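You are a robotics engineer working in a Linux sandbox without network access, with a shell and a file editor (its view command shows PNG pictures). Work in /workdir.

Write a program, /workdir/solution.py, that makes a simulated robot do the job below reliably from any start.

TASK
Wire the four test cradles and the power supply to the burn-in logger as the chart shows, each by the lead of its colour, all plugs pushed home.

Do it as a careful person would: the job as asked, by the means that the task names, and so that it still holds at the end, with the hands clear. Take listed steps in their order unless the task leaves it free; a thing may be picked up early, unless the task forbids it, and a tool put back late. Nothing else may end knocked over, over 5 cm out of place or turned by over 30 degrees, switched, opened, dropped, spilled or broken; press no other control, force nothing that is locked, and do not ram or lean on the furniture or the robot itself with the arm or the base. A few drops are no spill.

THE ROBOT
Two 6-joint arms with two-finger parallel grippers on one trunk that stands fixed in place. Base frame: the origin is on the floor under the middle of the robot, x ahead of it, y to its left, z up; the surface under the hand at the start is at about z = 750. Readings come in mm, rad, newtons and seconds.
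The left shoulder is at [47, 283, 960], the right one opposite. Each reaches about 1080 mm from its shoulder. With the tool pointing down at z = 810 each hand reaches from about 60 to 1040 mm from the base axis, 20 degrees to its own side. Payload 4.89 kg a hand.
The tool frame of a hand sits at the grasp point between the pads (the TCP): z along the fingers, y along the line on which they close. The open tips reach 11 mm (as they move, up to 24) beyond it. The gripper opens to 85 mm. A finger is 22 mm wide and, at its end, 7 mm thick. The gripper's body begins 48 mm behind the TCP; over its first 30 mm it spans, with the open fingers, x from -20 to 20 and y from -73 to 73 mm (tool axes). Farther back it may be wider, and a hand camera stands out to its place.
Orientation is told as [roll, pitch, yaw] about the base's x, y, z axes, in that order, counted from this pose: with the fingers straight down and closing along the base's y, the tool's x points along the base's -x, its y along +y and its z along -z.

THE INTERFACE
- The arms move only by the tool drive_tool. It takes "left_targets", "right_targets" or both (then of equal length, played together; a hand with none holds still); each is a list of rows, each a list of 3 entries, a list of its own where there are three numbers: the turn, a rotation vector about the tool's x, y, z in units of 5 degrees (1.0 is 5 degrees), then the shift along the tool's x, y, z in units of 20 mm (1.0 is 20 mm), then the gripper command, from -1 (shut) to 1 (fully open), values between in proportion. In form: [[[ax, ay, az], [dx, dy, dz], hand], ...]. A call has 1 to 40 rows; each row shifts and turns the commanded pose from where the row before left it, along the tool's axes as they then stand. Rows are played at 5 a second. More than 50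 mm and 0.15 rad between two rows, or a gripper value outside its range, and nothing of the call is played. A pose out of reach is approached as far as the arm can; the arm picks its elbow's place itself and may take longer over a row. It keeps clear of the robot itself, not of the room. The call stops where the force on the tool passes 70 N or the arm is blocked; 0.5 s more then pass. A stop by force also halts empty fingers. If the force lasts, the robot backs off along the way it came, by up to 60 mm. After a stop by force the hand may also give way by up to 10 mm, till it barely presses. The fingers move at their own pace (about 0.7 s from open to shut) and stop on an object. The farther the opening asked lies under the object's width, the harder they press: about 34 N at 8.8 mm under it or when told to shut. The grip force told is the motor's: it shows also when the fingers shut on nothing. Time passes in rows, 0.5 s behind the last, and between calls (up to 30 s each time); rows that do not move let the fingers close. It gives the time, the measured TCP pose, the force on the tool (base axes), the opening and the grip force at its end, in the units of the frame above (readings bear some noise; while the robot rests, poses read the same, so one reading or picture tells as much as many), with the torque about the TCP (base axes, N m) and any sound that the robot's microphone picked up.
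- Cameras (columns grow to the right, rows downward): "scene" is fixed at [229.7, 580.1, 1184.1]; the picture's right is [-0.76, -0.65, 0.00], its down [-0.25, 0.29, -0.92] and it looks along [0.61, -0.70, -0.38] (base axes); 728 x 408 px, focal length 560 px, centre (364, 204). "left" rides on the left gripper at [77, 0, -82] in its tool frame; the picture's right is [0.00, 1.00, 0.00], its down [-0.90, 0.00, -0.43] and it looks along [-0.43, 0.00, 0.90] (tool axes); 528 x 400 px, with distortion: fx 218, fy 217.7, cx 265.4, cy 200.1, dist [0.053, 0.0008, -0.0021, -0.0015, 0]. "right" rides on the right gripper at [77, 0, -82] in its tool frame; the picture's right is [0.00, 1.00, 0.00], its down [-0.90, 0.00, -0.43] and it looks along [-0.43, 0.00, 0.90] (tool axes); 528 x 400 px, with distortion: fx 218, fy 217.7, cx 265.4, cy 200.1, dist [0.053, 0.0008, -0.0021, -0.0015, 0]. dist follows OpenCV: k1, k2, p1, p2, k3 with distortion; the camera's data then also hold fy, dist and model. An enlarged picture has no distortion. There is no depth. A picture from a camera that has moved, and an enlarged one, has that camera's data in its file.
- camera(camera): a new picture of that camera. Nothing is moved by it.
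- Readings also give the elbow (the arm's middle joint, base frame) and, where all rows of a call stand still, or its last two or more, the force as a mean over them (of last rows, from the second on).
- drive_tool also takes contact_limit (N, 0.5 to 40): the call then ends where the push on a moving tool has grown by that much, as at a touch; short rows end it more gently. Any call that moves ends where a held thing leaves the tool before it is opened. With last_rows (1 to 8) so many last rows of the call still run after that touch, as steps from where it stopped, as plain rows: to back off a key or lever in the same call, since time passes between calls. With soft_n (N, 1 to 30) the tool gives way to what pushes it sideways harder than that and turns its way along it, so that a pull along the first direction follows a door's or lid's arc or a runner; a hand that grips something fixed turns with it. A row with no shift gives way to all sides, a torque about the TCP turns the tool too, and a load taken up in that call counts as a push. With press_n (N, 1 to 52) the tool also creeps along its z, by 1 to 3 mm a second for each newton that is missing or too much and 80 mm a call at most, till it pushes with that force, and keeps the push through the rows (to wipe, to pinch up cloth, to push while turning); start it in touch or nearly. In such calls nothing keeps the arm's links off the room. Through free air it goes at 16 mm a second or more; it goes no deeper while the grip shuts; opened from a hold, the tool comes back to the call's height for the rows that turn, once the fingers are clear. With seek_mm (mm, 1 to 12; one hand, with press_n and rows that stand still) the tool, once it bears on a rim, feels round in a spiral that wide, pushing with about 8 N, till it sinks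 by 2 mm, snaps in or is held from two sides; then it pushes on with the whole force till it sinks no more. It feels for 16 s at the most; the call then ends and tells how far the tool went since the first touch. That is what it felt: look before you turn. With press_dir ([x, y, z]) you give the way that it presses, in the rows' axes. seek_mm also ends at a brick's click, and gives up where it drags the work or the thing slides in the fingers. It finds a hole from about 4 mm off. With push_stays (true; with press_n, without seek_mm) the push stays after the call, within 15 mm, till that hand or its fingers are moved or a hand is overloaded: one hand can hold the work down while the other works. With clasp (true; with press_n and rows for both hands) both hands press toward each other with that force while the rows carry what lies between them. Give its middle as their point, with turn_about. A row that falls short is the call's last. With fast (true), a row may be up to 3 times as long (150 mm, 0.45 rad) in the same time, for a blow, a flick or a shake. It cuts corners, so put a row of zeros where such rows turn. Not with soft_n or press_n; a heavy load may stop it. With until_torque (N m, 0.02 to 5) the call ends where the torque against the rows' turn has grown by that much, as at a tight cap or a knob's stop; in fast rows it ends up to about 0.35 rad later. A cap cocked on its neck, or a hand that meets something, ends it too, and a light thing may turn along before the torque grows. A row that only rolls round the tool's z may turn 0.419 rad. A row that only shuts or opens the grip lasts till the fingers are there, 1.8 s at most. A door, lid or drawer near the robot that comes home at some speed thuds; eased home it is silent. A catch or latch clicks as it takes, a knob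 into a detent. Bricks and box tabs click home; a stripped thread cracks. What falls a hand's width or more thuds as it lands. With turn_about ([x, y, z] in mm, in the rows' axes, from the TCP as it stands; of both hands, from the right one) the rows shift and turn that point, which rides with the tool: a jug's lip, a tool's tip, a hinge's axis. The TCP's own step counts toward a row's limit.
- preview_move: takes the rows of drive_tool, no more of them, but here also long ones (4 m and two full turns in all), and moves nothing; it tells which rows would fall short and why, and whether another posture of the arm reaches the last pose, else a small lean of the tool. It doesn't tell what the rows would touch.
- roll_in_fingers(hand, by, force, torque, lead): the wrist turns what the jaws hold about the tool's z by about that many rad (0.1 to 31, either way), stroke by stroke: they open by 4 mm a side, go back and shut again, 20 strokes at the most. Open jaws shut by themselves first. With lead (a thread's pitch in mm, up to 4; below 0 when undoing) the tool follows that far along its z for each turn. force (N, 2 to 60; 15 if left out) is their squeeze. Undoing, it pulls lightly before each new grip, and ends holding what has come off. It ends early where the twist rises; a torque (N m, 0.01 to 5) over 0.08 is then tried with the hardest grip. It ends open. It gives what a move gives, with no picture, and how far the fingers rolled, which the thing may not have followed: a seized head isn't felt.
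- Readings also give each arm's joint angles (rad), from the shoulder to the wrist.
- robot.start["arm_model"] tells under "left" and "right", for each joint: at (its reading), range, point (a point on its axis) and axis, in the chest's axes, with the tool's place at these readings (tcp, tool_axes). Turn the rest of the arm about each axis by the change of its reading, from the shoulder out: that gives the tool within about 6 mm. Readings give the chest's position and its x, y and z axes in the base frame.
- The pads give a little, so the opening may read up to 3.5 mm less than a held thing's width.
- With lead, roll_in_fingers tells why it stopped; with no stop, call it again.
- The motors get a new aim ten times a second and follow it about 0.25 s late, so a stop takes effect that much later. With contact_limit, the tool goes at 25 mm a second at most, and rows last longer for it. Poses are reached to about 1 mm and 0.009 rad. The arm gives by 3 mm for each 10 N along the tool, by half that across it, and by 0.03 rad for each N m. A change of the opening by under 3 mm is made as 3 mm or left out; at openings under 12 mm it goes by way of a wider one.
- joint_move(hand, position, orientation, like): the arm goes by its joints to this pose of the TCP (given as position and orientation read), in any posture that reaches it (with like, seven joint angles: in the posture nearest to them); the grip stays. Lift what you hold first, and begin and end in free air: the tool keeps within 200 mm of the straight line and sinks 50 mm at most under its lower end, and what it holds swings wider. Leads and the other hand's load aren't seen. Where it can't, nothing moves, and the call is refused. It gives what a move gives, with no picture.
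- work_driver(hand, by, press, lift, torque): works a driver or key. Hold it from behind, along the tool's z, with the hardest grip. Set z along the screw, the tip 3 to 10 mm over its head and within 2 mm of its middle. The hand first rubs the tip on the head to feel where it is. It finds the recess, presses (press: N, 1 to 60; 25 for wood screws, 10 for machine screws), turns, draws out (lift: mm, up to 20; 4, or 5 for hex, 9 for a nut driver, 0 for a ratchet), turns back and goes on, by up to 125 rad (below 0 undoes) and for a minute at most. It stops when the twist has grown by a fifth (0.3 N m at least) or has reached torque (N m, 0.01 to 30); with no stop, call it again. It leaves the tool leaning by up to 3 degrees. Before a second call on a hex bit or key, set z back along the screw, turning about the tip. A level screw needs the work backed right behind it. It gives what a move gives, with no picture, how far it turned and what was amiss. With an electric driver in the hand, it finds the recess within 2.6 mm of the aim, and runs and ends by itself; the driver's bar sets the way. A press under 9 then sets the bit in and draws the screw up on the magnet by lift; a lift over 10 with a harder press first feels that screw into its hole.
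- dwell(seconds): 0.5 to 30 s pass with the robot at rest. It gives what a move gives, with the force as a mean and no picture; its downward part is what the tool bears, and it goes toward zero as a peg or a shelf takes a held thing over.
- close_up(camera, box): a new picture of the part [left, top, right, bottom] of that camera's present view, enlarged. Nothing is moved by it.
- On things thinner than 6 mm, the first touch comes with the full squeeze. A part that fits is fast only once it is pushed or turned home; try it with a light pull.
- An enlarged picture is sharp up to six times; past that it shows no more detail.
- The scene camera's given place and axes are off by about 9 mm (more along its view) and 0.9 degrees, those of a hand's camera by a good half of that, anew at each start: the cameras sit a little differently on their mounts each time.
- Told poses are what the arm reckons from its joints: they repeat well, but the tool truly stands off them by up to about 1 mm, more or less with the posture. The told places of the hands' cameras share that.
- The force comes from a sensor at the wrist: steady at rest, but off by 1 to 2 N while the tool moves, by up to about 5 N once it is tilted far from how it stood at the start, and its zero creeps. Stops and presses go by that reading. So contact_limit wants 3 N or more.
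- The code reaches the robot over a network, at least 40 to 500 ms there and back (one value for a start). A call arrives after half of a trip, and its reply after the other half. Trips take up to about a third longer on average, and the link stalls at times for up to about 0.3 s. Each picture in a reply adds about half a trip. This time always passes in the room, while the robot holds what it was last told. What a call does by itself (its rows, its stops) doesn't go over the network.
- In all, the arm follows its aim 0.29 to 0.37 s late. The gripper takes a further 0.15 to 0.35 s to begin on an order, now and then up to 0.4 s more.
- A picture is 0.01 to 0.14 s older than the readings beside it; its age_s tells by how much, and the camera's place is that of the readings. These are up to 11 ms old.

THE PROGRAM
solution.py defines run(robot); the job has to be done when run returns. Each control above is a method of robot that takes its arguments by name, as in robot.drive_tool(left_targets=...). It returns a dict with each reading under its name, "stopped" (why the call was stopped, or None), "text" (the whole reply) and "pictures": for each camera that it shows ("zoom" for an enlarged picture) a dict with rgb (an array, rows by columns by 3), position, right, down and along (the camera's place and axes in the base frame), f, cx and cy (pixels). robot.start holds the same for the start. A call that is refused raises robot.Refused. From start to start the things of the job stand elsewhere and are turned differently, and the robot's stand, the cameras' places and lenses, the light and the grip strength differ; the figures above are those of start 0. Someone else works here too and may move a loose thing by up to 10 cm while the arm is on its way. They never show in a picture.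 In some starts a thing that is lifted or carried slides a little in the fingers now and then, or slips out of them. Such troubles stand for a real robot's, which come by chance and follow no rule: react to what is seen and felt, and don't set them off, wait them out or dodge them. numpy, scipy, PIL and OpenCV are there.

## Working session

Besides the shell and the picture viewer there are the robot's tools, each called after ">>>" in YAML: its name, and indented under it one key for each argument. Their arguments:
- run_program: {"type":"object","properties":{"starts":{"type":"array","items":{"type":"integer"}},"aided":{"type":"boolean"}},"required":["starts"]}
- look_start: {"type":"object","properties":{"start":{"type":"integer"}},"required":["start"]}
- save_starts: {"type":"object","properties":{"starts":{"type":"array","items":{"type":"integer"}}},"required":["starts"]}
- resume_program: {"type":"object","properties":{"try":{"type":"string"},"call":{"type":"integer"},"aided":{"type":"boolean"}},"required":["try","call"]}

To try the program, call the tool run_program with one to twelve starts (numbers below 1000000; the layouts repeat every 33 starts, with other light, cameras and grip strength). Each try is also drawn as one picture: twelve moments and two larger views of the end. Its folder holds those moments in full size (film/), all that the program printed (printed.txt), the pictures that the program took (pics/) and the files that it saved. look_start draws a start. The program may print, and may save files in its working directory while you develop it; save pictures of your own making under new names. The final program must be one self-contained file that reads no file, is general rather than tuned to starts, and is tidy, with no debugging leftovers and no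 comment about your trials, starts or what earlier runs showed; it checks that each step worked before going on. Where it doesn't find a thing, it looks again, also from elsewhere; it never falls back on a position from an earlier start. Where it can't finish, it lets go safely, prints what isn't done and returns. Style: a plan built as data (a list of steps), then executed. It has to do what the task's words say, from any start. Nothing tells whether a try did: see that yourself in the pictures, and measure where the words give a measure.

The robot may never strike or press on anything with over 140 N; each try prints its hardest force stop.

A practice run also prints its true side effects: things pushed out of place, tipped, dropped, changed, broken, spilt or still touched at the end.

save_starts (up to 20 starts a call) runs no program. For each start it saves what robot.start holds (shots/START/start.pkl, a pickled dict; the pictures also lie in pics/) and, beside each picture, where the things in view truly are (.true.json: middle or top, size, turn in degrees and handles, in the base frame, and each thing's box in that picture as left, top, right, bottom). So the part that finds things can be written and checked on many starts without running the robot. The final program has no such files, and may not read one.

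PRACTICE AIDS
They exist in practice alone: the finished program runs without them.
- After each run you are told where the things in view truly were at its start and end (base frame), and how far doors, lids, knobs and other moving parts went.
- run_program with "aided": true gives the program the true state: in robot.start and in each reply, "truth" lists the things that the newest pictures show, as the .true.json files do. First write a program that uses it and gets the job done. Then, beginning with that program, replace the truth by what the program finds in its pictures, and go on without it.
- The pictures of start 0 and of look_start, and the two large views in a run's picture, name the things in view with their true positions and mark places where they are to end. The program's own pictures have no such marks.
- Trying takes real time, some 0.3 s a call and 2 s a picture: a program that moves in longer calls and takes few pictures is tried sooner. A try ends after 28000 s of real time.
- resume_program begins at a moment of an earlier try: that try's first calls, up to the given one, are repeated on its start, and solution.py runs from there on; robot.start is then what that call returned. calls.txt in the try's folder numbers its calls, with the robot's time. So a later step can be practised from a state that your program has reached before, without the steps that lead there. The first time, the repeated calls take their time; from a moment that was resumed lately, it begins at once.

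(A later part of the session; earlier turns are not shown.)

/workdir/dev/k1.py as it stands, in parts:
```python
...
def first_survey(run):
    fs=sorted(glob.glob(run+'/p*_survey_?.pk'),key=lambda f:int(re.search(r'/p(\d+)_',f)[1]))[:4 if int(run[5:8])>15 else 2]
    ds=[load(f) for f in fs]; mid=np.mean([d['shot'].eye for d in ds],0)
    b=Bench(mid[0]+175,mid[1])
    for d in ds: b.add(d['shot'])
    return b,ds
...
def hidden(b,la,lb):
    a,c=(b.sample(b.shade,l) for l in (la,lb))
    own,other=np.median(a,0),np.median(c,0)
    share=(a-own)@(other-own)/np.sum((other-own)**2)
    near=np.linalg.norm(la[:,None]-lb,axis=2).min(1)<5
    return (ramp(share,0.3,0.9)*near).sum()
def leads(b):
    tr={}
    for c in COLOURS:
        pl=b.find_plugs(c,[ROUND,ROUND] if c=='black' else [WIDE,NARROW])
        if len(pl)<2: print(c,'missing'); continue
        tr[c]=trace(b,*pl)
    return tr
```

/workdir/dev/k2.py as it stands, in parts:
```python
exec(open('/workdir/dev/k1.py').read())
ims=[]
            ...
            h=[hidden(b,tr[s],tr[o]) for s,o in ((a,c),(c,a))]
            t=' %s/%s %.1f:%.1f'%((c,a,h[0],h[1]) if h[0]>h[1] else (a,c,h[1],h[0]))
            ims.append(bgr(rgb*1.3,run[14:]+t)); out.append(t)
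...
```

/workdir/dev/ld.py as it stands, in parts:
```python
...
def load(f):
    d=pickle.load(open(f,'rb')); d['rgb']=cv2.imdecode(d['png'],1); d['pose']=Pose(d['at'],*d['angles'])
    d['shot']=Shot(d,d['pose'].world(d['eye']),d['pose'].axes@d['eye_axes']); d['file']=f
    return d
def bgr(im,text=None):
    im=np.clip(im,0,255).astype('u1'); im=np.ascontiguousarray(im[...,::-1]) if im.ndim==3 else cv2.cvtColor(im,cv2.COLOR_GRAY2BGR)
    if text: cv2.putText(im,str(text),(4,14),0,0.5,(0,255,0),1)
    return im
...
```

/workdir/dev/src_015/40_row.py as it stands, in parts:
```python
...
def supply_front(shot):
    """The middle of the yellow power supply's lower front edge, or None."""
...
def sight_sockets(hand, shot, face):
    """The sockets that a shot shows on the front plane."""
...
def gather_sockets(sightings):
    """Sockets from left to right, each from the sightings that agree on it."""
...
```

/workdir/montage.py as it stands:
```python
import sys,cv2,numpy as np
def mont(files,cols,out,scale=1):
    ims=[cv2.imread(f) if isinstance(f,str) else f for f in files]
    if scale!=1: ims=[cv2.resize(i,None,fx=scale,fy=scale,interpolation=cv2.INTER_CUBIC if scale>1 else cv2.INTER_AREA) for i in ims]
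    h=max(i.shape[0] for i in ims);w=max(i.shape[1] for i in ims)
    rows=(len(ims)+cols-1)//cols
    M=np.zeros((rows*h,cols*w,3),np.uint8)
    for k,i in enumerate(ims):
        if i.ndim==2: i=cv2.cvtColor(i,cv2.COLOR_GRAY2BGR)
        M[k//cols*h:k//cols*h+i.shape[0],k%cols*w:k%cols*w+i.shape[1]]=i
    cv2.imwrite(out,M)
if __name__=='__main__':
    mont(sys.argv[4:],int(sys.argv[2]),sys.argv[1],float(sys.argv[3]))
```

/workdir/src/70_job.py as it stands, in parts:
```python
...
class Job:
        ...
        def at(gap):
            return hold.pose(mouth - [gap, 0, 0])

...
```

View /workdir/v/a.png

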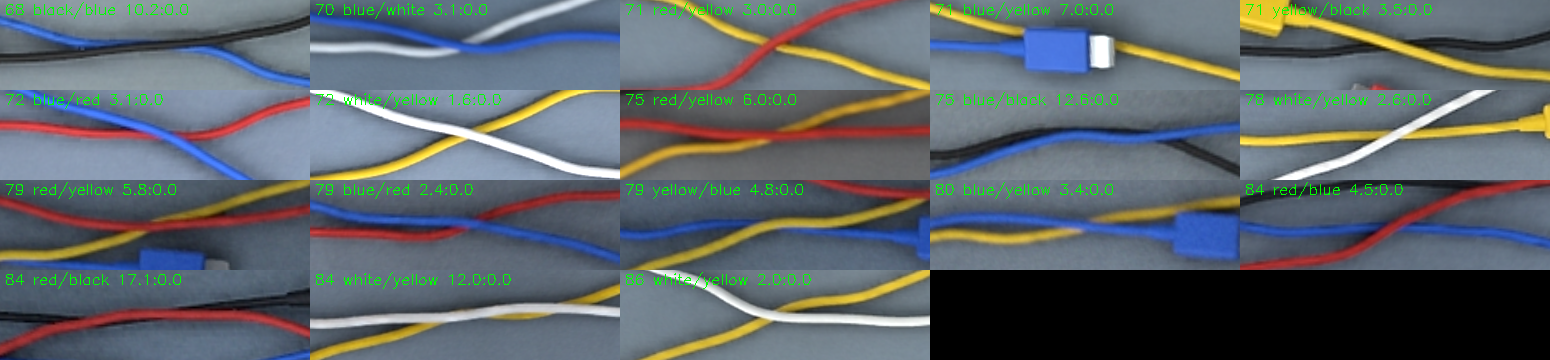

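>>> run_program:
  starts: [87,88,89,90,91,92,93,94,95,96,97]
  aided: true

```text
start 87: the program ran to its end; ended at 38 s after 27 calls; force stops 0; side effects: none; picture: runs/017_start87/film.png
truly, at the start (base frame, mm): black lead middle [851.0, -117.0, 752.0]; round black plug middle [851.0, 102.0, 754.0], turned -2.0 degrees; round black plug middle [859.0, -337.0, 754.0], turned 179.0 degrees; red lead middle [837.0, -223.0, 753.0]; narrow red plug middle [874.0, -6.0, 754.0], turned -11.0 degrees; wide red plug middle [804.0, -442.0, 754.0], turned 171.0 degrees; blue lead middle [729.0, -163.0, 752.0]; narrow blue plug middle [668.0, 48.0, 754.0], turned 17.0 degrees; wide blue plug middle [797.0, -374.0, 754.0], turned -163.0 degrees; yellow lead middle [763.0, -233.0, 754.0]; wide yellow plug middle [762.0, -19.0, 754.0], turned 14.0 degrees; narrow yellow plug middle [728.0, -447.0, 754.0], turned 178.0 degrees; white lead middle [798.0, -35.0, 752.0]; wide white plug middle [836.0, 181.0, 754.0], turned -15.0 degrees; narrow white plug middle [721.0, -236.0, 755.0], turned 143.0 degrees
truly, at the end (base frame, mm): black lead middle [851.0, -117.0, 752.0]; round black plug middle [851.0, 102.0, 754.0], turned -2.0 degrees; round black plug middle [859.0, -337.0, 754.0], turned 179.0 degrees; red lead middle [837.0, -223.0, 753.0]; narrow red plug middle [874.0, -6.0, 754.0], turned -11.0 degrees; wide red plug middle [804.0, -442.0, 754.0], turned 171.0 degrees; blue lead middle [729.0, -163.0, 752.0]; narrow blue plug middle [668.0, 48.0, 754.0], turned 17.0 degrees; wide blue plug middle [797.0, -374.0, 754.0], turned -163.0 degrees; yellow lead middle [763.0, -233.0, 754.0]; wide yellow plug middle [762.0, -19.0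, 754.0], turned 14.0 degrees; narrow yellow plug middle [728.0, -447.0, 754.0], turned 178.0 degrees; white lead middle [798.0, -35.0, 752.0]; wide white plug middle [836.0, 181.0, 754.0], turned -15.0 degrees; narrow white plug middle [721.0, -236.0, 755.0], turned 143.0 degrees; scroll wheel middle [970.0, -355.0, 830.0], turned to -0.0 degrees (shut 0.0, open 360.0)
truly, parts that move: right mouse button turns from 0 (shut) to 1 (open) degrees: -0 at the start, -0 to -0 on the way, -0 at the end; scroll wheel turns from 0 (shut) to 360 (open) degrees: -0 at the start, -0 to -0 on the way, -0 at the end; left mouse button turns from 0 (shut) to 1 (open) degrees: -0 at the start, -0 to -0 on the way, -0 at the end
10 plugs

start 88: the program ran to its end; ended at 33 s after 27 calls; force stops 0; side effects: none; picture: runs/017_start88/film.png
truly, at the start (base frame, mm): black lead middle [802.0, 18.0, 752.0]; round black plug middle [810.0, 240.0, 754.0], turned -2.0 degrees; round black plug middle [795.0, -204.0, 754.0], turned 178.0 degrees; red lead middle [819.0, -85.0, 752.0]; narrow red plug middle [820.0, 135.0, 754.0], turned 0.0 degrees; wide red plug middle [817.0, -306.0, 754.0], turned 180.0 degrees; blue lead middle [747.0, 18.0, 752.0]; narrow blue plug middle [747.0, 239.0, 754.0], turned 0.0 degrees; wide blue plug middle [746.0, -203.0, 754.0], turned 180.0 degrees; yellow lead middle [682.0, -138.0, 753.0]; wide yellow plug middle [717.0, 80.0, 754.0], turned -7.0 degrees; narrow yellow plug middle [658.0, -355.0, 754.0], turned -177.0 degrees; white lead middle [674.0, -71.0, 752.0]; wide white plug middle [680.0, 149.0, 754.0], turned 0.0 degrees; narrow white plug middle [682.0, -289.0, 754.0], turned 178.0 degrees;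 scroll wheel middle [920.0, -255.0, 830.0], turned to -0.0 degrees (shut 0.0, open 360.0)
truly, at the end (base frame, mm): black lead middle [802.0, 18.0, 752.0]; round black plug middle [810.0, 240.0, 754.0], turned -2.0 degrees; round black plug middle [795.0, -204.0, 754.0], turned 178.0 degrees; red lead middle [819.0, -85.0, 752.0]; narrow red plug middle [820.0, 135.0, 754.0], turned 0.0 degrees; wide red plug middle [817.0, -306.0, 754.0], turned 180.0 degrees; blue lead middle [747.0, 18.0, 752.0]; narrow blue plug middle [747.0, 239.0, 754.0], turned 0.0 degrees; wide blue plug middle [746.0, -203.0, 754.0], turned 180.0 degrees; yellow lead middle [682.0, -138.0, 753.0]; wide yellow plug middle [717.0, 80.0, 754.0], turned -7.0 degrees; narrow yellow plug middle [658.0, -355.0, 754.0], turned -177.0 degrees; white lead middle [674.0, -71.0, 752.0]; wide white plug middle [680.0, 149.0, 754.0], turned 0.0 degrees; narrow white plug middle [682.0, -289.0, 754.0], turned 178.0 degrees; scroll wheel middle [920.0, -255.0, 830.0], turned to -0.0 degrees (shut 0.0, open 360.0)
truly, parts that move: scroll wheel turns from 0 (shut) to 360 (open) degrees: -0 at the start, -0 to -0 on the way, -0 at the end; right mouse button turns from 0 (shut) to 1 (open) degrees: -0 at the start, -0 to -0 on the way, -0 at the end
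10 plugs

start 89: the program ran to its end; ended at 36 s after 37 calls; force stops 0; side effects: none; picture: runs/017_start89/film.png
truly, at the start (base frame, mm): black lead middle [807.0, 88.0, 752.0]; round black plug middle [807.0, 310.0, 754.0], turned 0.0 degrees; round black plug middle [807.0, -134.0, 754.0], turned -180.0 degrees; red lead middle [783.0, -28.0, 752.0]; narrow red plug middle [768.0, 192.0, 754.0], turned 4.0 degrees; wide red plug middle [797.0, -249.0, 754.0], turned -176.0 degrees; blue lead middle [748.0, 38.0, 752.0]; narrow blue plug middle [746.0, 258.0, 754.0], turned 0.0 degrees; wide blue plug middle [748.0, -184.0, 754.0], turned -180.0 degrees; yellow lead middle [710.0, -35.0, 752.0]; wide yellow plug middle [708.0, 186.0, 757.0], turned 2.0 degrees; narrow yellow plug middle [711.0, -255.0, 754.0], turned -179.0 degrees; white lead middle [694.0, 38.0, 752.0]; wide white plug middle [704.0, 260.0, 754.0], turned -3.0 degrees; narrow white plug middle [684.0, -182.0, 754.0], turned 177.0 degrees; scroll wheel middle [920.0, -310.0, 830.0], turned to -0.0 degrees (shut 0.0, open 360.0)
truly, at the end (base frame, mm): black lead middle [807.0, 88.0, 752.0]; round black plug middle [807.0, 310.0, 754.0], turned 0.0 degrees; round black plug middle [807.0, -134.0, 754.0], turned -180.0 degrees; red lead middle [783.0, -28.0, 752.0]; narrow red plug middle [768.0, 192.0, 754.0], turned 4.0 degrees; wide red plug middle [797.0, -249.0, 754.0], turned -176.0 degrees; blue lead middle [748.0, 38.0, 752.0]; narrow blue plug middle [746.0, 258.0, 754.0], turned 0.0 degrees; wide blue plug middle [748.0, -184.0, 754.0], turned -180.0 degrees; yellow lead middle [710.0, -35.0, 752.0]; wide yellow plug middle [708.0, 186.0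, 757.0], turned 2.0 degrees; narrow yellow plug middle [711.0, -255.0, 754.0], turned -179.0 degrees; white lead middle [694.0, 38.0, 752.0]; wide white plug middle [704.0, 260.0, 754.0], turned -3.0 degrees; narrow white plug middle [684.0, -182.0, 754.0], turned 177.0 degrees; scroll wheel middle [920.0, -310.0, 830.0], turned to -0.0 degrees (shut 0.0, open 360.0)
truly, parts that move: scroll wheel turns from 0 (shut) to 360 (open) degrees: -0 at the start, -0 to -0 on the way, -0 at the end; right mouse button turns from 0 (shut) to 1 (open) degrees: -0 at the start, -0 to -0 on the way, -0 at the end; left mouse button turns from 0 (shut) to 1 (open) degrees: -0 at the start, -0 to -0 on the way, -0 at the end
 job.find_sockets()
    ~~~~~~~~~~~~~~~~^^
  File "solution.py", line 1435, in g
    try: r = f(self, *a, **k)
             ~^^^^^^^^^^^^^^^
  File "solution.py", line 981, in find_sockets
    raise Trouble("the ten sockets were not all found")
<run_path>.Trouble: the ten sockets were not all found

start 90: the program ran to its end; ended at 36 s after 27 calls; force stops 0; side effects: none; picture: runs/017_start90/film.png
truly, at the start (base frame, mm): black lead middle [805.0, 123.0, 753.0]; round black plug middle [805.0, 345.0, 754.0], turned 0.0 degrees; round black plug middle [824.0, -97.0, 755.0], turned -167.0 degrees; red lead middle [810.0, 42.0, 752.0]; narrow red plug middle [818.0, 262.0, 754.0], turned -2.0 degrees; wide red plug middle [799.0, -180.0, 754.0], turned 178.0 degrees; blue lead middle [730.0, 71.0, 752.0]; narrow blue plug middle [713.0, 290.0, 754.0], turned 4.0 degrees; wide blue plug middle [745.0, -150.0, 754.0], turned -176.0 degrees; yellow lead middle [709.0, -165.0, 752.0]; wide yellow plug middle [717.0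, 56.0, 754.0], turned -2.0 degrees; narrow yellow plug middle [701.0, -385.0, 754.0], turned 178.0 degrees; white lead middle [670.0, 105.0, 752.0]; wide white plug middle [653.0, 326.0, 754.0], turned 4.0 degrees; narrow white plug middle [688.0, -115.0, 754.0], turned -176.0 degrees; scroll wheel middle [920.0, -205.0, 830.0], turned to -0.0 degrees (shut 0.0, open 360.0)
truly, at the end (base frame, mm): black lead middle [805.0, 123.0, 753.0]; round black plug middle [805.0, 345.0, 754.0], turned 0.0 degrees; round black plug middle [824.0, -97.0, 755.0], turned -167.0 degrees; red lead middle [810.0, 42.0, 752.0]; narrow red plug middle [818.0, 262.0, 754.0], turned -2.0 degrees; wide red plug middle [799.0, -180.0, 754.0], turned 178.0 degrees; blue lead middle [730.0, 71.0, 752.0]; narrow blue plug middle [713.0, 290.0, 754.0], turned 4.0 degrees; wide blue plug middle [745.0, -150.0, 754.0], turned -176.0 degrees; yellow lead middle [709.0, -165.0, 752.0]; wide yellow plug middle [717.0, 56.0, 754.0], turned -2.0 degrees; narrow yellow plug middle [701.0, -385.0, 754.0], turned 178.0 degrees; white lead middle [670.0, 105.0, 752.0]; wide white plug middle [653.0, 326.0, 754.0], turned 4.0 degrees; narrow white plug middle [688.0, -115.0, 754.0], turned -176.0 degrees; scroll wheel middle [921.0, 260.0, 830.0], turned to -0.0 degrees (shut 0.0, open 360.0)
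truly, parts that move: scroll wheel turns from 0 (shut) to 360 (open) degrees: -0 at the start, -0 to -0 on the way, -0 at the end; right mouse button turns from 0 (shut) to 1 (open) degrees: -0 at the start, -0 to -0 on the way, -0 at the end
10 plugs

start 91: the program ran to its end; ended at 30 s after 27 calls; force stops 0; side effects: none; picture: runs/017_start91/film.png
truly, at the start (base frame, mm): black lead middle [810.0, -39.0, 752.0]; round black plug middle [820.0, 182.0, 754.0], turned -3.0 degrees; round black plug middle [799.0, -261.0, 754.0], turned 177.0 degrees; red lead middle [759.0, -146.0, 752.0]; narrow red plug middle [762.0, 74.0, 754.0], turned -1.0 degrees; wide red plug middle [755.0, -368.0, 754.0], turned 179.0 degrees; blue lead middle [734.0, -78.0, 752.0]; narrow blue plug middle [726.0, 143.0, 754.0], turned 2.0 degrees; wide blue plug middle [741.0, -299.0, 754.0], turned -178.0 degrees; yellow lead middle [685.0, -178.0, 753.0]; wide yellow plug middle [708.0, 40.0, 754.0], turned -8.0 degrees; narrow yellow plug middle [652.0, -394.0, 754.0], turned 176.0 degrees; white lead middle [660.0, -165.0, 752.0]; wide white plug middle [639.0, 53.0, 754.0], turned 7.0 degrees; narrow white plug middle [686.0, -379.0, 754.0], turned 175.0 degrees
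truly, at the end (base frame, mm): black lead middle [810.0, -39.0, 752.0]; round black plug middle [820.0, 182.0, 754.0], turned -3.0 degrees; round black plug middle [799.0, -261.0, 754.0], turned 177.0 degrees; red lead middle [759.0, -146.0, 752.0]; narrow red plug middle [762.0, 74.0, 754.0], turned -1.0 degrees; wide red plug middle [755.0, -368.0, 754.0], turned 179.0 degrees; blue lead middle [734.0, -78.0, 752.0]; narrow blue plug middle [726.0, 143.0, 754.0], turned 2.0 degrees; wide blue plug middle [741.0, -299.0, 754.0], turned -178.0 degrees; yellow lead middle [685.0, -178.0, 753.0]; wide yellow plug middle [708.0, 40.0, 754.0], turned -8.0 degrees; narrow yellow plug middle [652.0, -394.0, 754.0], turned 176.0 degrees; white lead middle [660.0, -165.0, 752.0]; wide white plug middle [639.0, 53.0, 754.0], turned 7.0 degrees; narrow white plug middle [686.0, -379.0, 754.0], turned 175.0 degrees; scroll wheel middle [920.0, -305.0, 830.0], turned to -0.0 degrees (shut 0.0, open 360.0)
truly, parts that move: right mouse button turns from 0 (shut) to 1 (open) degrees: -0 at the start, -0 to -0 on the way, -0 at the end; scroll wheel turns from 0 (shut) to 360 (open) degrees: -0 at the start, -0 to -0 on the way, -0 at the end
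10 plugs

start 92: the program ran to its end; ended at 33 s after 27 calls; force stops 0; side effects: none; picture: runs/017_start92/film.png
truly, at the start (base frame, mm): black lead middle [799.0, 25.0, 754.0]; round black plug middle [799.0, 246.0, 754.0], turned 0.0 degrees; round black plug middle [827.0, -193.0, 754.0], turned -163.0 degrees; red lead middle [798.0, -164.0, 753.0]; narrow red plug middle [820.0, 54.0, 755.0], turned -8.0 degrees; wide red plug middle [780.0, -384.0, 754.0], turned 175.0 degrees; blue lead middle [804.0, -51.0, 754.0]; narrow blue plug middle [820.0, 168.0, 754.0], turned -4.0 degrees; wide blue plug middle [818.0, -268.0, 755.0], turned -163.0 degrees; yellow lead middle [726.0, -75.0, 752.0]; wide yellow plug middle [720.0, 147.0, 754.0], turned 2.0 degrees; narrow yellow plug middle [732.0, -295.0, 754.0], turned -178.0 degrees; white lead middle [689.0, 84.0, 752.0]; wide white plug middle [736.0, 301.0, 754.0], turned -12.0 degrees; narrow white plug middle [643.0, -131.0, 754.0], turned 168.0 degrees; scroll wheel middle [920.0, -360.0, 830.0], turned to -0.0 degrees (shut 0.0, open 360.0)
truly, at the end (base frame, mm): black lead middle [799.0, 25.0, 754.0]; round black plug middle [799.0, 246.0, 754.0], turned 0.0 degrees; round black plug middle [827.0, -193.0, 754.0], turned -163.0 degrees; red lead middle [798.0, -164.0, 753.0]; narrow red plug middle [820.0, 54.0, 755.0], turned -8.0 degrees; wide red plug middle [780.0, -384.0, 754.0], turned 175.0 degrees; blue lead middle [804.0, -51.0, 754.0]; narrow blue plug middle [820.0, 168.0, 754.0], turned -4.0 degrees; wide blue plug middle [818.0, -268.0, 755.0], turned -163.0 degrees; yellow lead middle [726.0, -75.0, 752.0]; wide yellow plug middle [720.0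, 147.0, 754.0], turned 2.0 degrees; narrow yellow plug middle [732.0, -295.0, 754.0], turned -178.0 degrees; white lead middle [689.0, 84.0, 752.0]; wide white plug middle [736.0, 301.0, 754.0], turned -12.0 degrees; narrow white plug middle [643.0, -131.0, 754.0], turned 168.0 degrees; scroll wheel middle [920.0, -255.0, 830.0], turned to -0.0 degrees (shut 0.0, open 360.0)
truly, parts that move: scroll wheel turns from 0 (shut) to 360 (open) degrees: -0 at the start, -0 to -0 on the way, -0 at the end; right mouse button turns from 0 (shut) to 1 (open) degrees: -0 at the start, -0 to -0 on the way, -0 at the end
10 plugs

start 93: the program ran to its end; ended at 32 s after 27 calls; force stops 0; side effects: none; picture: runs/017_start93/film.png
truly, at the start (base frame, mm): black lead middle [785.0, 64.0, 752.0]; round black plug middle [776.0, 286.0, 754.0], turned 2.0 degrees; round black plug middle [793.0, -157.0, 754.0], turned -178.0 degrees; red lead middle [760.0, -89.0, 752.0]; narrow red plug middle [766.0, 131.0, 754.0], turned -2.0 degrees; wide red plug middle [754.0, -310.0, 754.0], turned 178.0 degrees; blue lead middle [746.0, 45.0, 752.0]; narrow blue plug middle [747.0, 265.0, 754.0], turned 0.0 degrees; wide blue plug middle [745.0, -176.0, 754.0], turned 180.0 degrees; yellow lead middle [817.0, -33.0, 752.0]; wide yellow plug middle [823.0, 189.0, 754.0], turned -2.0 degrees; narrow yellow plug middle [810.0, -253.0, 754.0], turned 178.0 degrees; white lead middle [667.0, 77.0, 752.0]; wide white plug middle [699.0, 296.0, 754.0], turned -8.0 degrees; narrow white plug middle [636.0, -142.0, 754.0], turned 172.0 degrees; scroll wheel middle [920.0, -360.0, 830.0], turned to -0.0 degrees (shut 0.0, open 360.0)
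truly, at the end (base frame, mm): black lead middle [785.0, 64.0, 752.0]; round black plug middle [776.0, 286.0, 754.0], turned 2.0 degrees; round black plug middle [793.0, -157.0, 754.0], turned -178.0 degrees; red lead middle [760.0, -89.0, 752.0]; narrow red plug middle [766.0, 131.0, 754.0], turned -2.0 degrees; wide red plug middle [754.0, -310.0, 754.0], turned 178.0 degrees; blue lead middle [746.0, 45.0, 752.0]; narrow blue plug middle [747.0, 265.0, 754.0], turned 0.0 degrees; wide blue plug middle [745.0, -176.0, 754.0], turned 180.0 degrees; yellow lead middle [817.0, -33.0, 752.0]; wide yellow plug middle [823.0, 189.0, 754.0], turned -2.0 degrees; narrow yellow plug middle [810.0, -253.0, 754.0], turned 178.0 degrees; white lead middle [667.0, 77.0, 752.0]; wide white plug middle [699.0, 296.0, 754.0], turned -8.0 degrees; narrow white plug middle [636.0, -142.0, 754.0], turned 172.0 degrees; scroll wheel middle [921.0, 210.0, 830.0], turned to -0.0 degrees (shut 0.0, open 360.0)
truly, parts that move: scroll wheel turns from 0 (shut) to 360 (open) degrees: -0 at the start, -0 to -0 on the way, -0 at the end; right mouse button turns from 0 (shut) to 1 (open) degrees: -0 at the start, -0 to -0 on the way, -0 at the end; left mouse button turns from 0 (shut) to 1 (open) degrees: -0 at the start, -0 to -0 on the way, -0 at the end
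10 plugs

start 94: the program ran to its end; ended at 32 s after 27 calls; force stops 0; side effects: none; picture: runs/017_start94/film.png
truly, at the start (base frame, mm): black lead middle [794.0, -37.0, 752.0]; round black plug middle [797.0, 177.0, 754.0], turned -14.0 degrees; round black plug middle [825.0, -253.0, 754.0], turned 177.0 degrees; red lead middle [788.0, -123.0, 753.0]; narrow red plug middle [820.0, 92.0, 754.0], turned -14.0 degrees; wide red plug middle [779.0, -344.0, 754.0], turned 172.0 degrees; blue lead middle [747.0, -30.0, 752.0]; narrow blue plug middle [752.0, 190.0, 754.0], turned -1.0 degrees; wide blue plug middle [741.0, -252.0, 754.0], turned 179.0 degrees; yellow lead middle [690.0, -242.0, 752.0]; wide yellow plug middle [707.0, -21.0, 754.0], turned -4.0 degrees; narrow yellow plug middle [674.0, -461.0, 754.0], turned 176.0 degrees; white lead middle [678.0, -191.0, 753.0]; wide white plug middle [632.0, 24.0, 754.0], turned 14.0 degrees; narrow white plug middle [735.0, -402.0, 754.0], turned -170.0 degrees; scroll wheel middle [920.0, -355.0, 830.0], turned to -0.0 degrees (shut 0.0, open 360.0)
truly, at the end (base frame, mm): black lead middle [794.0, -37.0, 752.0]; round black plug middle [797.0, 177.0, 754.0], turned -14.0 degrees; round black plug middle [825.0, -253.0, 754.0], turned 177.0 degrees; red lead middle [788.0, -123.0, 753.0]; narrow red plug middle [820.0, 92.0, 754.0], turned -14.0 degrees; wide red plug middle [779.0, -344.0, 754.0], turned 172.0 degrees; blue lead middle [747.0, -30.0, 752.0]; narrow blue plug middle [752.0, 190.0, 754.0], turned -1.0 degrees; wide blue plug middle [741.0, -252.0, 754.0], turned 179.0 degrees; yellow lead middle [690.0, -242.0, 752.0]; wide yellow plug middle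 [707.0, -21.0, 754.0], turned -4.0 degrees; narrow yellow plug middle [674.0, -461.0, 754.0], turned 176.0 degrees; white lead middle [678.0, -191.0, 753.0]; wide white plug middle [632.0, 24.0, 754.0], turned 14.0 degrees; narrow white plug middle [735.0, -402.0, 754.0], turned -170.0 degrees; scroll wheel middle [921.0, 110.0, 830.0], turned to -0.0 degrees (shut 0.0, open 360.0)
truly, parts that move: scroll wheel turns from 0 (shut) to 360 (open) degrees: -0 at the start, -0 to -0 on the way, -0 at the end; right mouse button turns from 0 (shut) to 1 (open) degrees: -0 at the start, -0 to -0 on the way, -0 at the end
10 plugs

start 95: the program ran to its end; ended at 29 s after 27 calls; force stops 0; side effects: none; picture: runs/017_start95/film.png
truly, at the start (base frame, mm): black lead middle [822.0, 98.0, 752.0]; round black plug middle [813.0, 320.0, 754.0], turned 2.0 degrees; round black plug middle [830.0, -123.0, 754.0], turned -178.0 degrees; red lead middle [765.0, 36.0, 752.0]; narrow red plug middle [758.0, 257.0, 754.0], turned 2.0 degrees; wide red plug middle [771.0, -185.0, 754.0], turned -178.0 degrees; blue lead middle [779.0, 119.0, 752.0]; narrow blue plug middle [768.0, 339.0, 754.0], turned 3.0 degrees; wide blue plug middle [789.0, -102.0, 754.0], turned -177.0 degrees; yellow lead middle [675.0, 11.0, 752.0]; wide yellow plug middle [699.0, 231.0, 754.0], turned -6.0 degrees; narrow yellow plug middle [650.0, -208.0, 754.0], turned 174.0 degrees; white lead middle [656.0, 144.0, 752.0]; wide white plug middle [666.0, 365.0, 754.0], turned -2.0 degrees; narrow white plug middle [648.0, -76.0, 754.0], turned 178.0 degrees; scroll wheel middle [920.0, -260.0, 830.0], turned to -0.0 degrees (shut 0.0, open 360.0)
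truly, at the end (base frame, mm): black lead middle [822.0, 98.0, 752.0]; round black plug middle [813.0, 320.0, 754.0], turned 2.0 degrees; round black plug middle [830.0, -123.0, 754.0], turned -178.0 degrees; red lead middle [765.0, 36.0, 752.0]; narrow red plug middle [758.0, 257.0, 754.0], turned 2.0 degrees; wide red plug middle [771.0, -185.0, 754.0], turned -178.0 degrees; blue lead middle [779.0, 119.0, 752.0]; narrow blue plug middle [768.0, 339.0, 754.0], turned 3.0 degrees; wide blue plug middle [789.0, -102.0, 754.0], turned -177.0 degrees; yellow lead middle [675.0, 11.0, 752.0]; wide yellow plug middle [699.0, 231.0, 754.0], turned -6.0 degrees; narrow yellow plug middle [650.0, -208.0, 754.0], turned 174.0 degrees; white lead middle [656.0, 144.0, 752.0]; wide white plug middle [666.0, 365.0, 754.0], turned -2.0 degrees; narrow white plug middle [648.0, -76.0, 754.0], turned 178.0 degrees; scroll wheel middle [920.0, -155.0, 830.0], turned to -0.0 degrees (shut 0.0, open 360.0)
truly, parts that move: scroll wheel turns from 0 (shut) to 360 (open) degrees: -0 at the start, -0 to -0 on the way, -0 at the end; right mouse button turns from 0 (shut) to 1 (open) degrees: -0 at the start, -0 to -0 on the way, -0 at the end; left mouse button turns from 0 (shut) to 1 (open) degrees: -0 at the start, -0 to -0 on the way, -0 at the end
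10 plugs

start 96: the program ran to its end; ended at 34 s after 27 calls; force stops 0; side effects: none; picture: runs/017_start96/film.png
truly, at the start (base frame, mm): black lead middle [818.0, -73.0, 752.0]; round black plug middle [815.0, 148.0, 754.0], turned 1.0 degrees; round black plug middle [821.0, -295.0, 754.0], turned -179.0 degrees; red lead middle [788.0, -151.0, 752.0]; narrow red plug middle [763.0, 68.0, 754.0], turned 6.0 degrees; wide red plug middle [812.0, -371.0, 754.0], turned -174.0 degrees; blue lead middle [707.0, -78.0, 753.0]; narrow blue plug middle [651.0, 134.0, 754.0], turned 7.0 degrees; wide blue plug middle [778.0, -288.0, 754.0], turned -161.0 degrees; yellow lead middle [728.0, -147.0, 752.0]; wide yellow plug middle [706.0, 74.0, 754.0], turned 5.0 degrees; narrow yellow plug middle [747.0, -366.0, 754.0], turned -170.0 degrees; white lead middle [673.0, -12.0, 753.0]; wide white plug middle [695.0, 206.0, 754.0], turned -1.0 degrees; narrow white plug middle [688.0, -228.0, 754.0], turned -166.0 degrees; scroll wheel middle [920.0, 210.0, 830.0], turned to -0.0 degrees (shut 0.0, open 360.0)
truly, at the end (base frame, mm): black lead middle [818.0, -73.0, 752.0]; round black plug middle [815.0, 148.0, 754.0], turned 1.0 degrees; round black plug middle [821.0, -295.0, 754.0], turned -179.0 degrees; red lead middle [788.0, -151.0, 752.0]; narrow red plug middle [763.0, 68.0, 754.0], turned 6.0 degrees; wide red plug middle [812.0, -371.0, 754.0], turned -174.0 degrees; blue lead middle [707.0, -78.0, 753.0]; narrow blue plug middle [651.0, 134.0, 754.0], turned 7.0 degrees; wide blue plug middle [778.0, -288.0, 754.0], turned -161.0 degrees; yellow lead middle [728.0, -147.0, 752.0]; wide yellow plug middle [706.0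, 74.0, 754.0], turned 5.0 degrees; narrow yellow plug middle [747.0, -366.0, 754.0], turned -170.0 degrees; white lead middle [673.0, -12.0, 753.0]; wide white plug middle [695.0, 206.0, 754.0], turned -1.0 degrees; narrow white plug middle [688.0, -228.0, 754.0], turned -166.0 degrees; scroll wheel middle [920.0, -255.0, 830.0], turned to -0.0 degrees (shut 0.0, open 360.0)
truly, parts that move: scroll wheel turns from 0 (shut) to 360 (open) degrees: -0 at the start, -0 to -0 on the way, -0 at the end; right mouse button turns from 0 (shut) to 1 (open) degrees: -0 at the start, -0 to -0 on the way, -0 at the end
10 plugs

start 97: the program ran to its end; ended at 36 s after 27 calls; force stops 0; side effects: none; picture: runs/017_start97/film.png
truly, at the start (base frame, mm): black lead middle [812.0, -1.0, 752.0]; round black plug middle [817.0, 221.0, 754.0], turned -1.0 degrees; round black plug middle [808.0, -222.0, 754.0], turned 179.0 degrees; red lead middle [763.0, -60.0, 752.0]; narrow red plug middle [762.0, 160.0, 754.0], turned 0.0 degrees; wide red plug middle [763.0, -282.0, 754.0], turned -180.0 degrees; blue lead middle [690.0, 1.0, 755.0]; narrow blue plug middle [723.0, 217.0, 755.0], turned -2.0 degrees; wide blue plug middle [644.0, -214.0, 754.0], turned 172.0 degrees; yellow lead middle [684.0, -107.0, 752.0]; wide yellow plug middle [717.0, 111.0, 754.0], turned -3.0 degrees; narrow yellow plug middle [646.0, -323.0, 754.0], turned 175.0 degrees; white lead middle [668.0, -69.0, 753.0]; wide white plug middle [650.0, 151.0, 754.0], turned 5.0 degrees; narrow white plug middle [688.0, -288.0, 754.0], turned -175.0 degrees; scroll wheel middle [920.0, -255.0, 830.0], turned to -0.0 degrees (shut 0.0, open 360.0)
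truly, at the end (base frame, mm): black lead middle [812.0, -1.0, 752.0]; round black plug middle [817.0, 221.0, 754.0], turned -1.0 degrees; round black plug middle [808.0, -222.0, 754.0], turned 179.0 degrees; red lead middle [763.0, -60.0, 752.0]; narrow red plug middle [762.0, 160.0, 754.0], turned 0.0 degrees; wide red plug middle [763.0, -282.0, 754.0], turned -180.0 degrees; blue lead middle [690.0, 1.0, 755.0]; narrow blue plug middle [723.0, 217.0, 755.0], turned -2.0 degrees; wide blue plug middle [644.0, -214.0, 754.0], turned 172.0 degrees; yellow lead middle [684.0, -107.0, 752.0]; wide yellow plug middle [717.0, 111.0, 754.0], turned -3.0 degrees; narrow yellow plug middle [646.0, -323.0, 754.0], turned 175.0 degrees; white lead middle [668.0, -69.0, 753.0]; wide white plug middle [650.0, 151.0, 754.0], turned 5.0 degrees; narrow white plug middle [688.0, -288.0, 754.0], turned -175.0 degrees; scroll wheel middle [920.0, -255.0, 830.0], turned to -0.0 degrees (shut 0.0, open 360.0)
truly, parts that move: scroll wheel turns from 0 (shut) to 360 (open) degrees: -0 at the start, -0 to -0 on the way, -0 at the end; right mouse button turns from 0 (shut) to 1 (open) degrees: -0 at the start, -0 to -0 on the way, -0 at the end
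10 plugs
```

```bash
cd /workdir; cat > dev/k3.py <<'E'
exec(open('/workdir/dev/k1.py').read())
ims=[]
for run in sum((sorted(glob.glob('runs/'+r.replace(':','_start'))) for r in sys.argv[3:]),[]):
    b,ds=first_survey(run); tr=leads(b); out=[]
    for a,c in itertools.permutations(tr,2):
        h=hidden(b,tr[a],tr[c])
        if h>0.5: out.append('%s/%s %.1f'%(c,a,h))
    print(run[14:],int(run[14:])%33,' | '.join(out))
    ims.append(bgr((b.shade*130)[::-1,::-1][:270,int(sys.argv[2]):-int(sys.argv[2])-50],run[14:]))
mont(ims,int(sys.argv[1]),'v/a.png',1)
E
python dev/k3.py 2 180 '017:*' 016:79
```

```text
87 21 yellow/blue 1.5 | white/blue 1.3 | yellow/white 2.3 | red/black 2.0
88 22 yellow/white 3.4
numpy/_core/fromnumeric.py:3860: RuntimeWarning: Mean of empty slice.
  return _methods._mean(a, axis=axis, dtype=dtype,
numpy/_core/_methods.py:144: RuntimeWarning: invalid value encountered in scalar divide
  ret = ret.dtype.type(ret / rcount)
Traceback (most recent call last):
  File "/workdir/dev/k3.py", line 4, in <module>
    b,ds=first_survey(run); tr=leads(b); out=[]
         ~~~~~~~~~~~~^^^^^
  File "<string>", line 6, in first_survey
IndexError: invalid index to scalar variable.
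```

View /workdir/v/a.png

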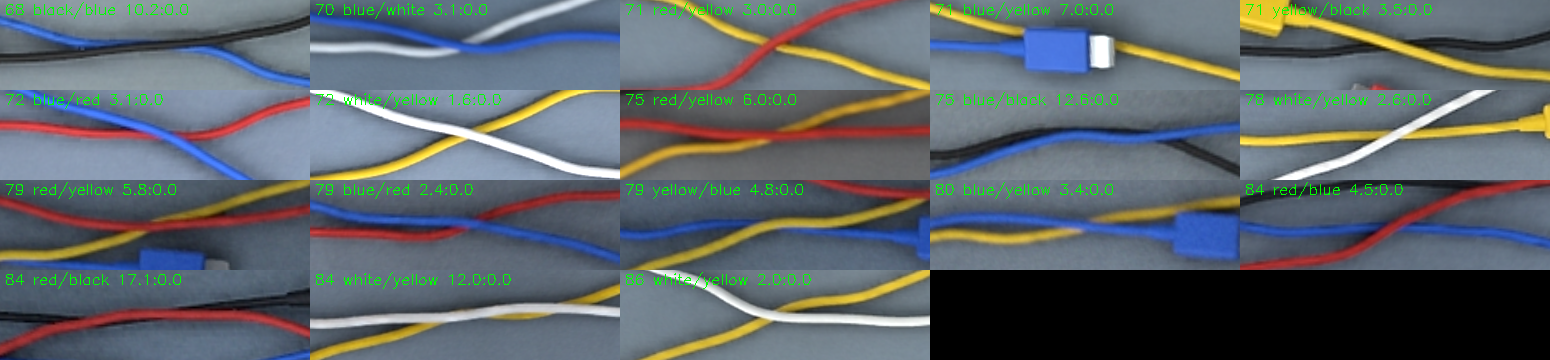

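```bash
cd /workdir; python dev/k3.py 2 180 '017:8[78]' '017:9*' 016:79; grep -v '^  #' runs/017_start89/log.txt | head -30 | cut -c1-150
```

```text
87 21 yellow/blue 1.5 | white/blue 1.3 | yellow/white 2.3 | red/black 2.0
88 22 yellow/white 3.4
90 24 black/red 3.4
91 25 yellow/white 2.0
92 26 blue/red 8.9 | black/red 8.2 | red/blue 8.0 | black/blue 8.7 | red/black 4.8 | blue/black 1.8
93 27 
94 28 white/yellow 2.0 | red/black 1.8
95 29 
96 30 blue/yellow 2.5 | white/blue 1.6
97 31 blue/yellow 13.4 | white/yellow 2.3 | white/blue 2.0
79 13 blue/red 2.4 | red/yellow 5.8 | yellow/blue 4.8
  pic p003_calibrate_cameras_l
  pic p004_calibrate_cameras_r
  pic p007_calibrate_cameras_l
  pic p008_calibrate_cameras_r
> fit_mount (array([ 1.93, -6.9 ,  2.61, -0.27,  0.16, -0.09]), np.float64(0.9548611111111112)) (0.4s)
> fit_mount (array([-9.93, -1.63,  5.8 , -0.28, -0.02, -0.26]), np.float64(0.9270833333333334)) (0.3s)
  pic p010_find_supply_l
  pic p012_find_sockets_l
  pic p013_find_sockets_r
  pic p015_find_sockets_l
  pic p016_find_sockets_r
  pic p018_find_sockets_l
  pic p019_find_sockets_r
  pic p021_find_sockets_l
  pic p022_find_sockets_r
  pic p024_find_sockets_l
  pic p025_find_sockets_r
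  pic p027_find_sockets_l
  pic p028_find_sockets_r
  pic p030_find_sockets_l
  pic p031_find_sockets_r
  pic p033_find_sockets_l
  pic p034_find_sockets_r
  pic p036_find_sockets_l
  pic p037_find_sockets_r
!!! find_sockets: the ten sockets were not all found
Traceback (most recent call last):
  File "solution.py", line 1483, in run
    try: _run(robot)
         ~~~~^^^^^^^
```

View /workdir/v/a.png

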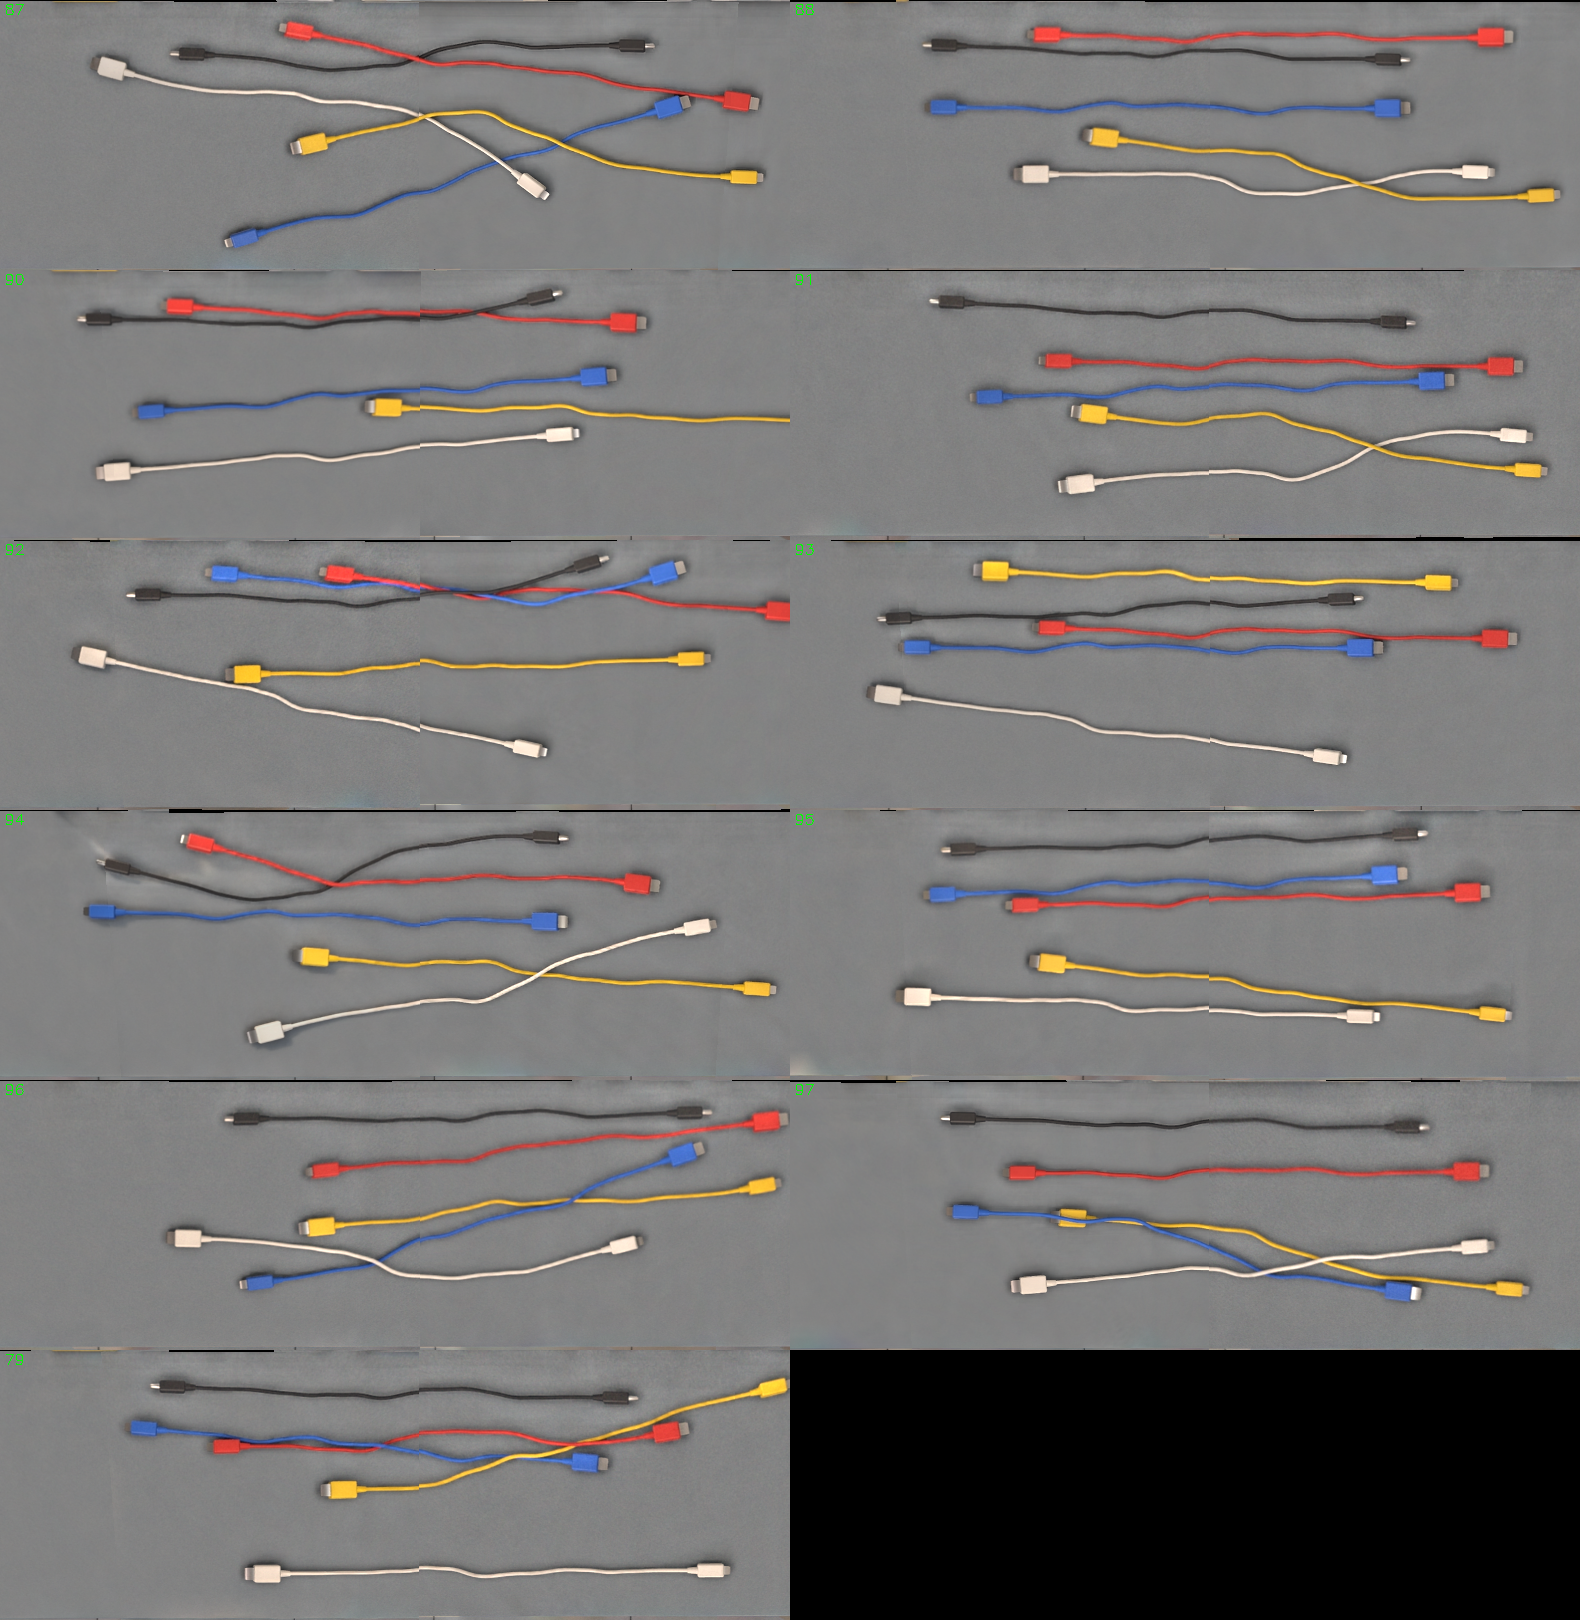

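```bash
cd /workdir; cat > dev/k4.py <<'E'
exec(open('/workdir/dev/ld.py').read())
run=sys.argv[1]
d=load(glob.glob(run+'/p*find_supply*')[0]); face,start=supply_front(d['shot']); print(face,start)
ims=[]; S=[]
for f in sorted(glob.glob(run+'/p*find_sockets*'))[:6]:
    d=load(f); s=sight_sockets(d['hand'],d['shot'],face); S+=s
    print(d['hand'],' '.join('%s%.0f,%.0f'%(x.kind.name[0],x.at[1],x.at[2]) for x in s)); ims.append(bgr(d['rgb'][::-1,::-1]))
print([(s.kind.name,s.at.round(0)) for s in gather_sockets(S)])
mont(ims,3,'v/a.png',1)
E
python dev/k4.py runs/017_start89
```

```text
914.0 362.0
left 
right 
left w190,804
right 
left 
right 
[]
```

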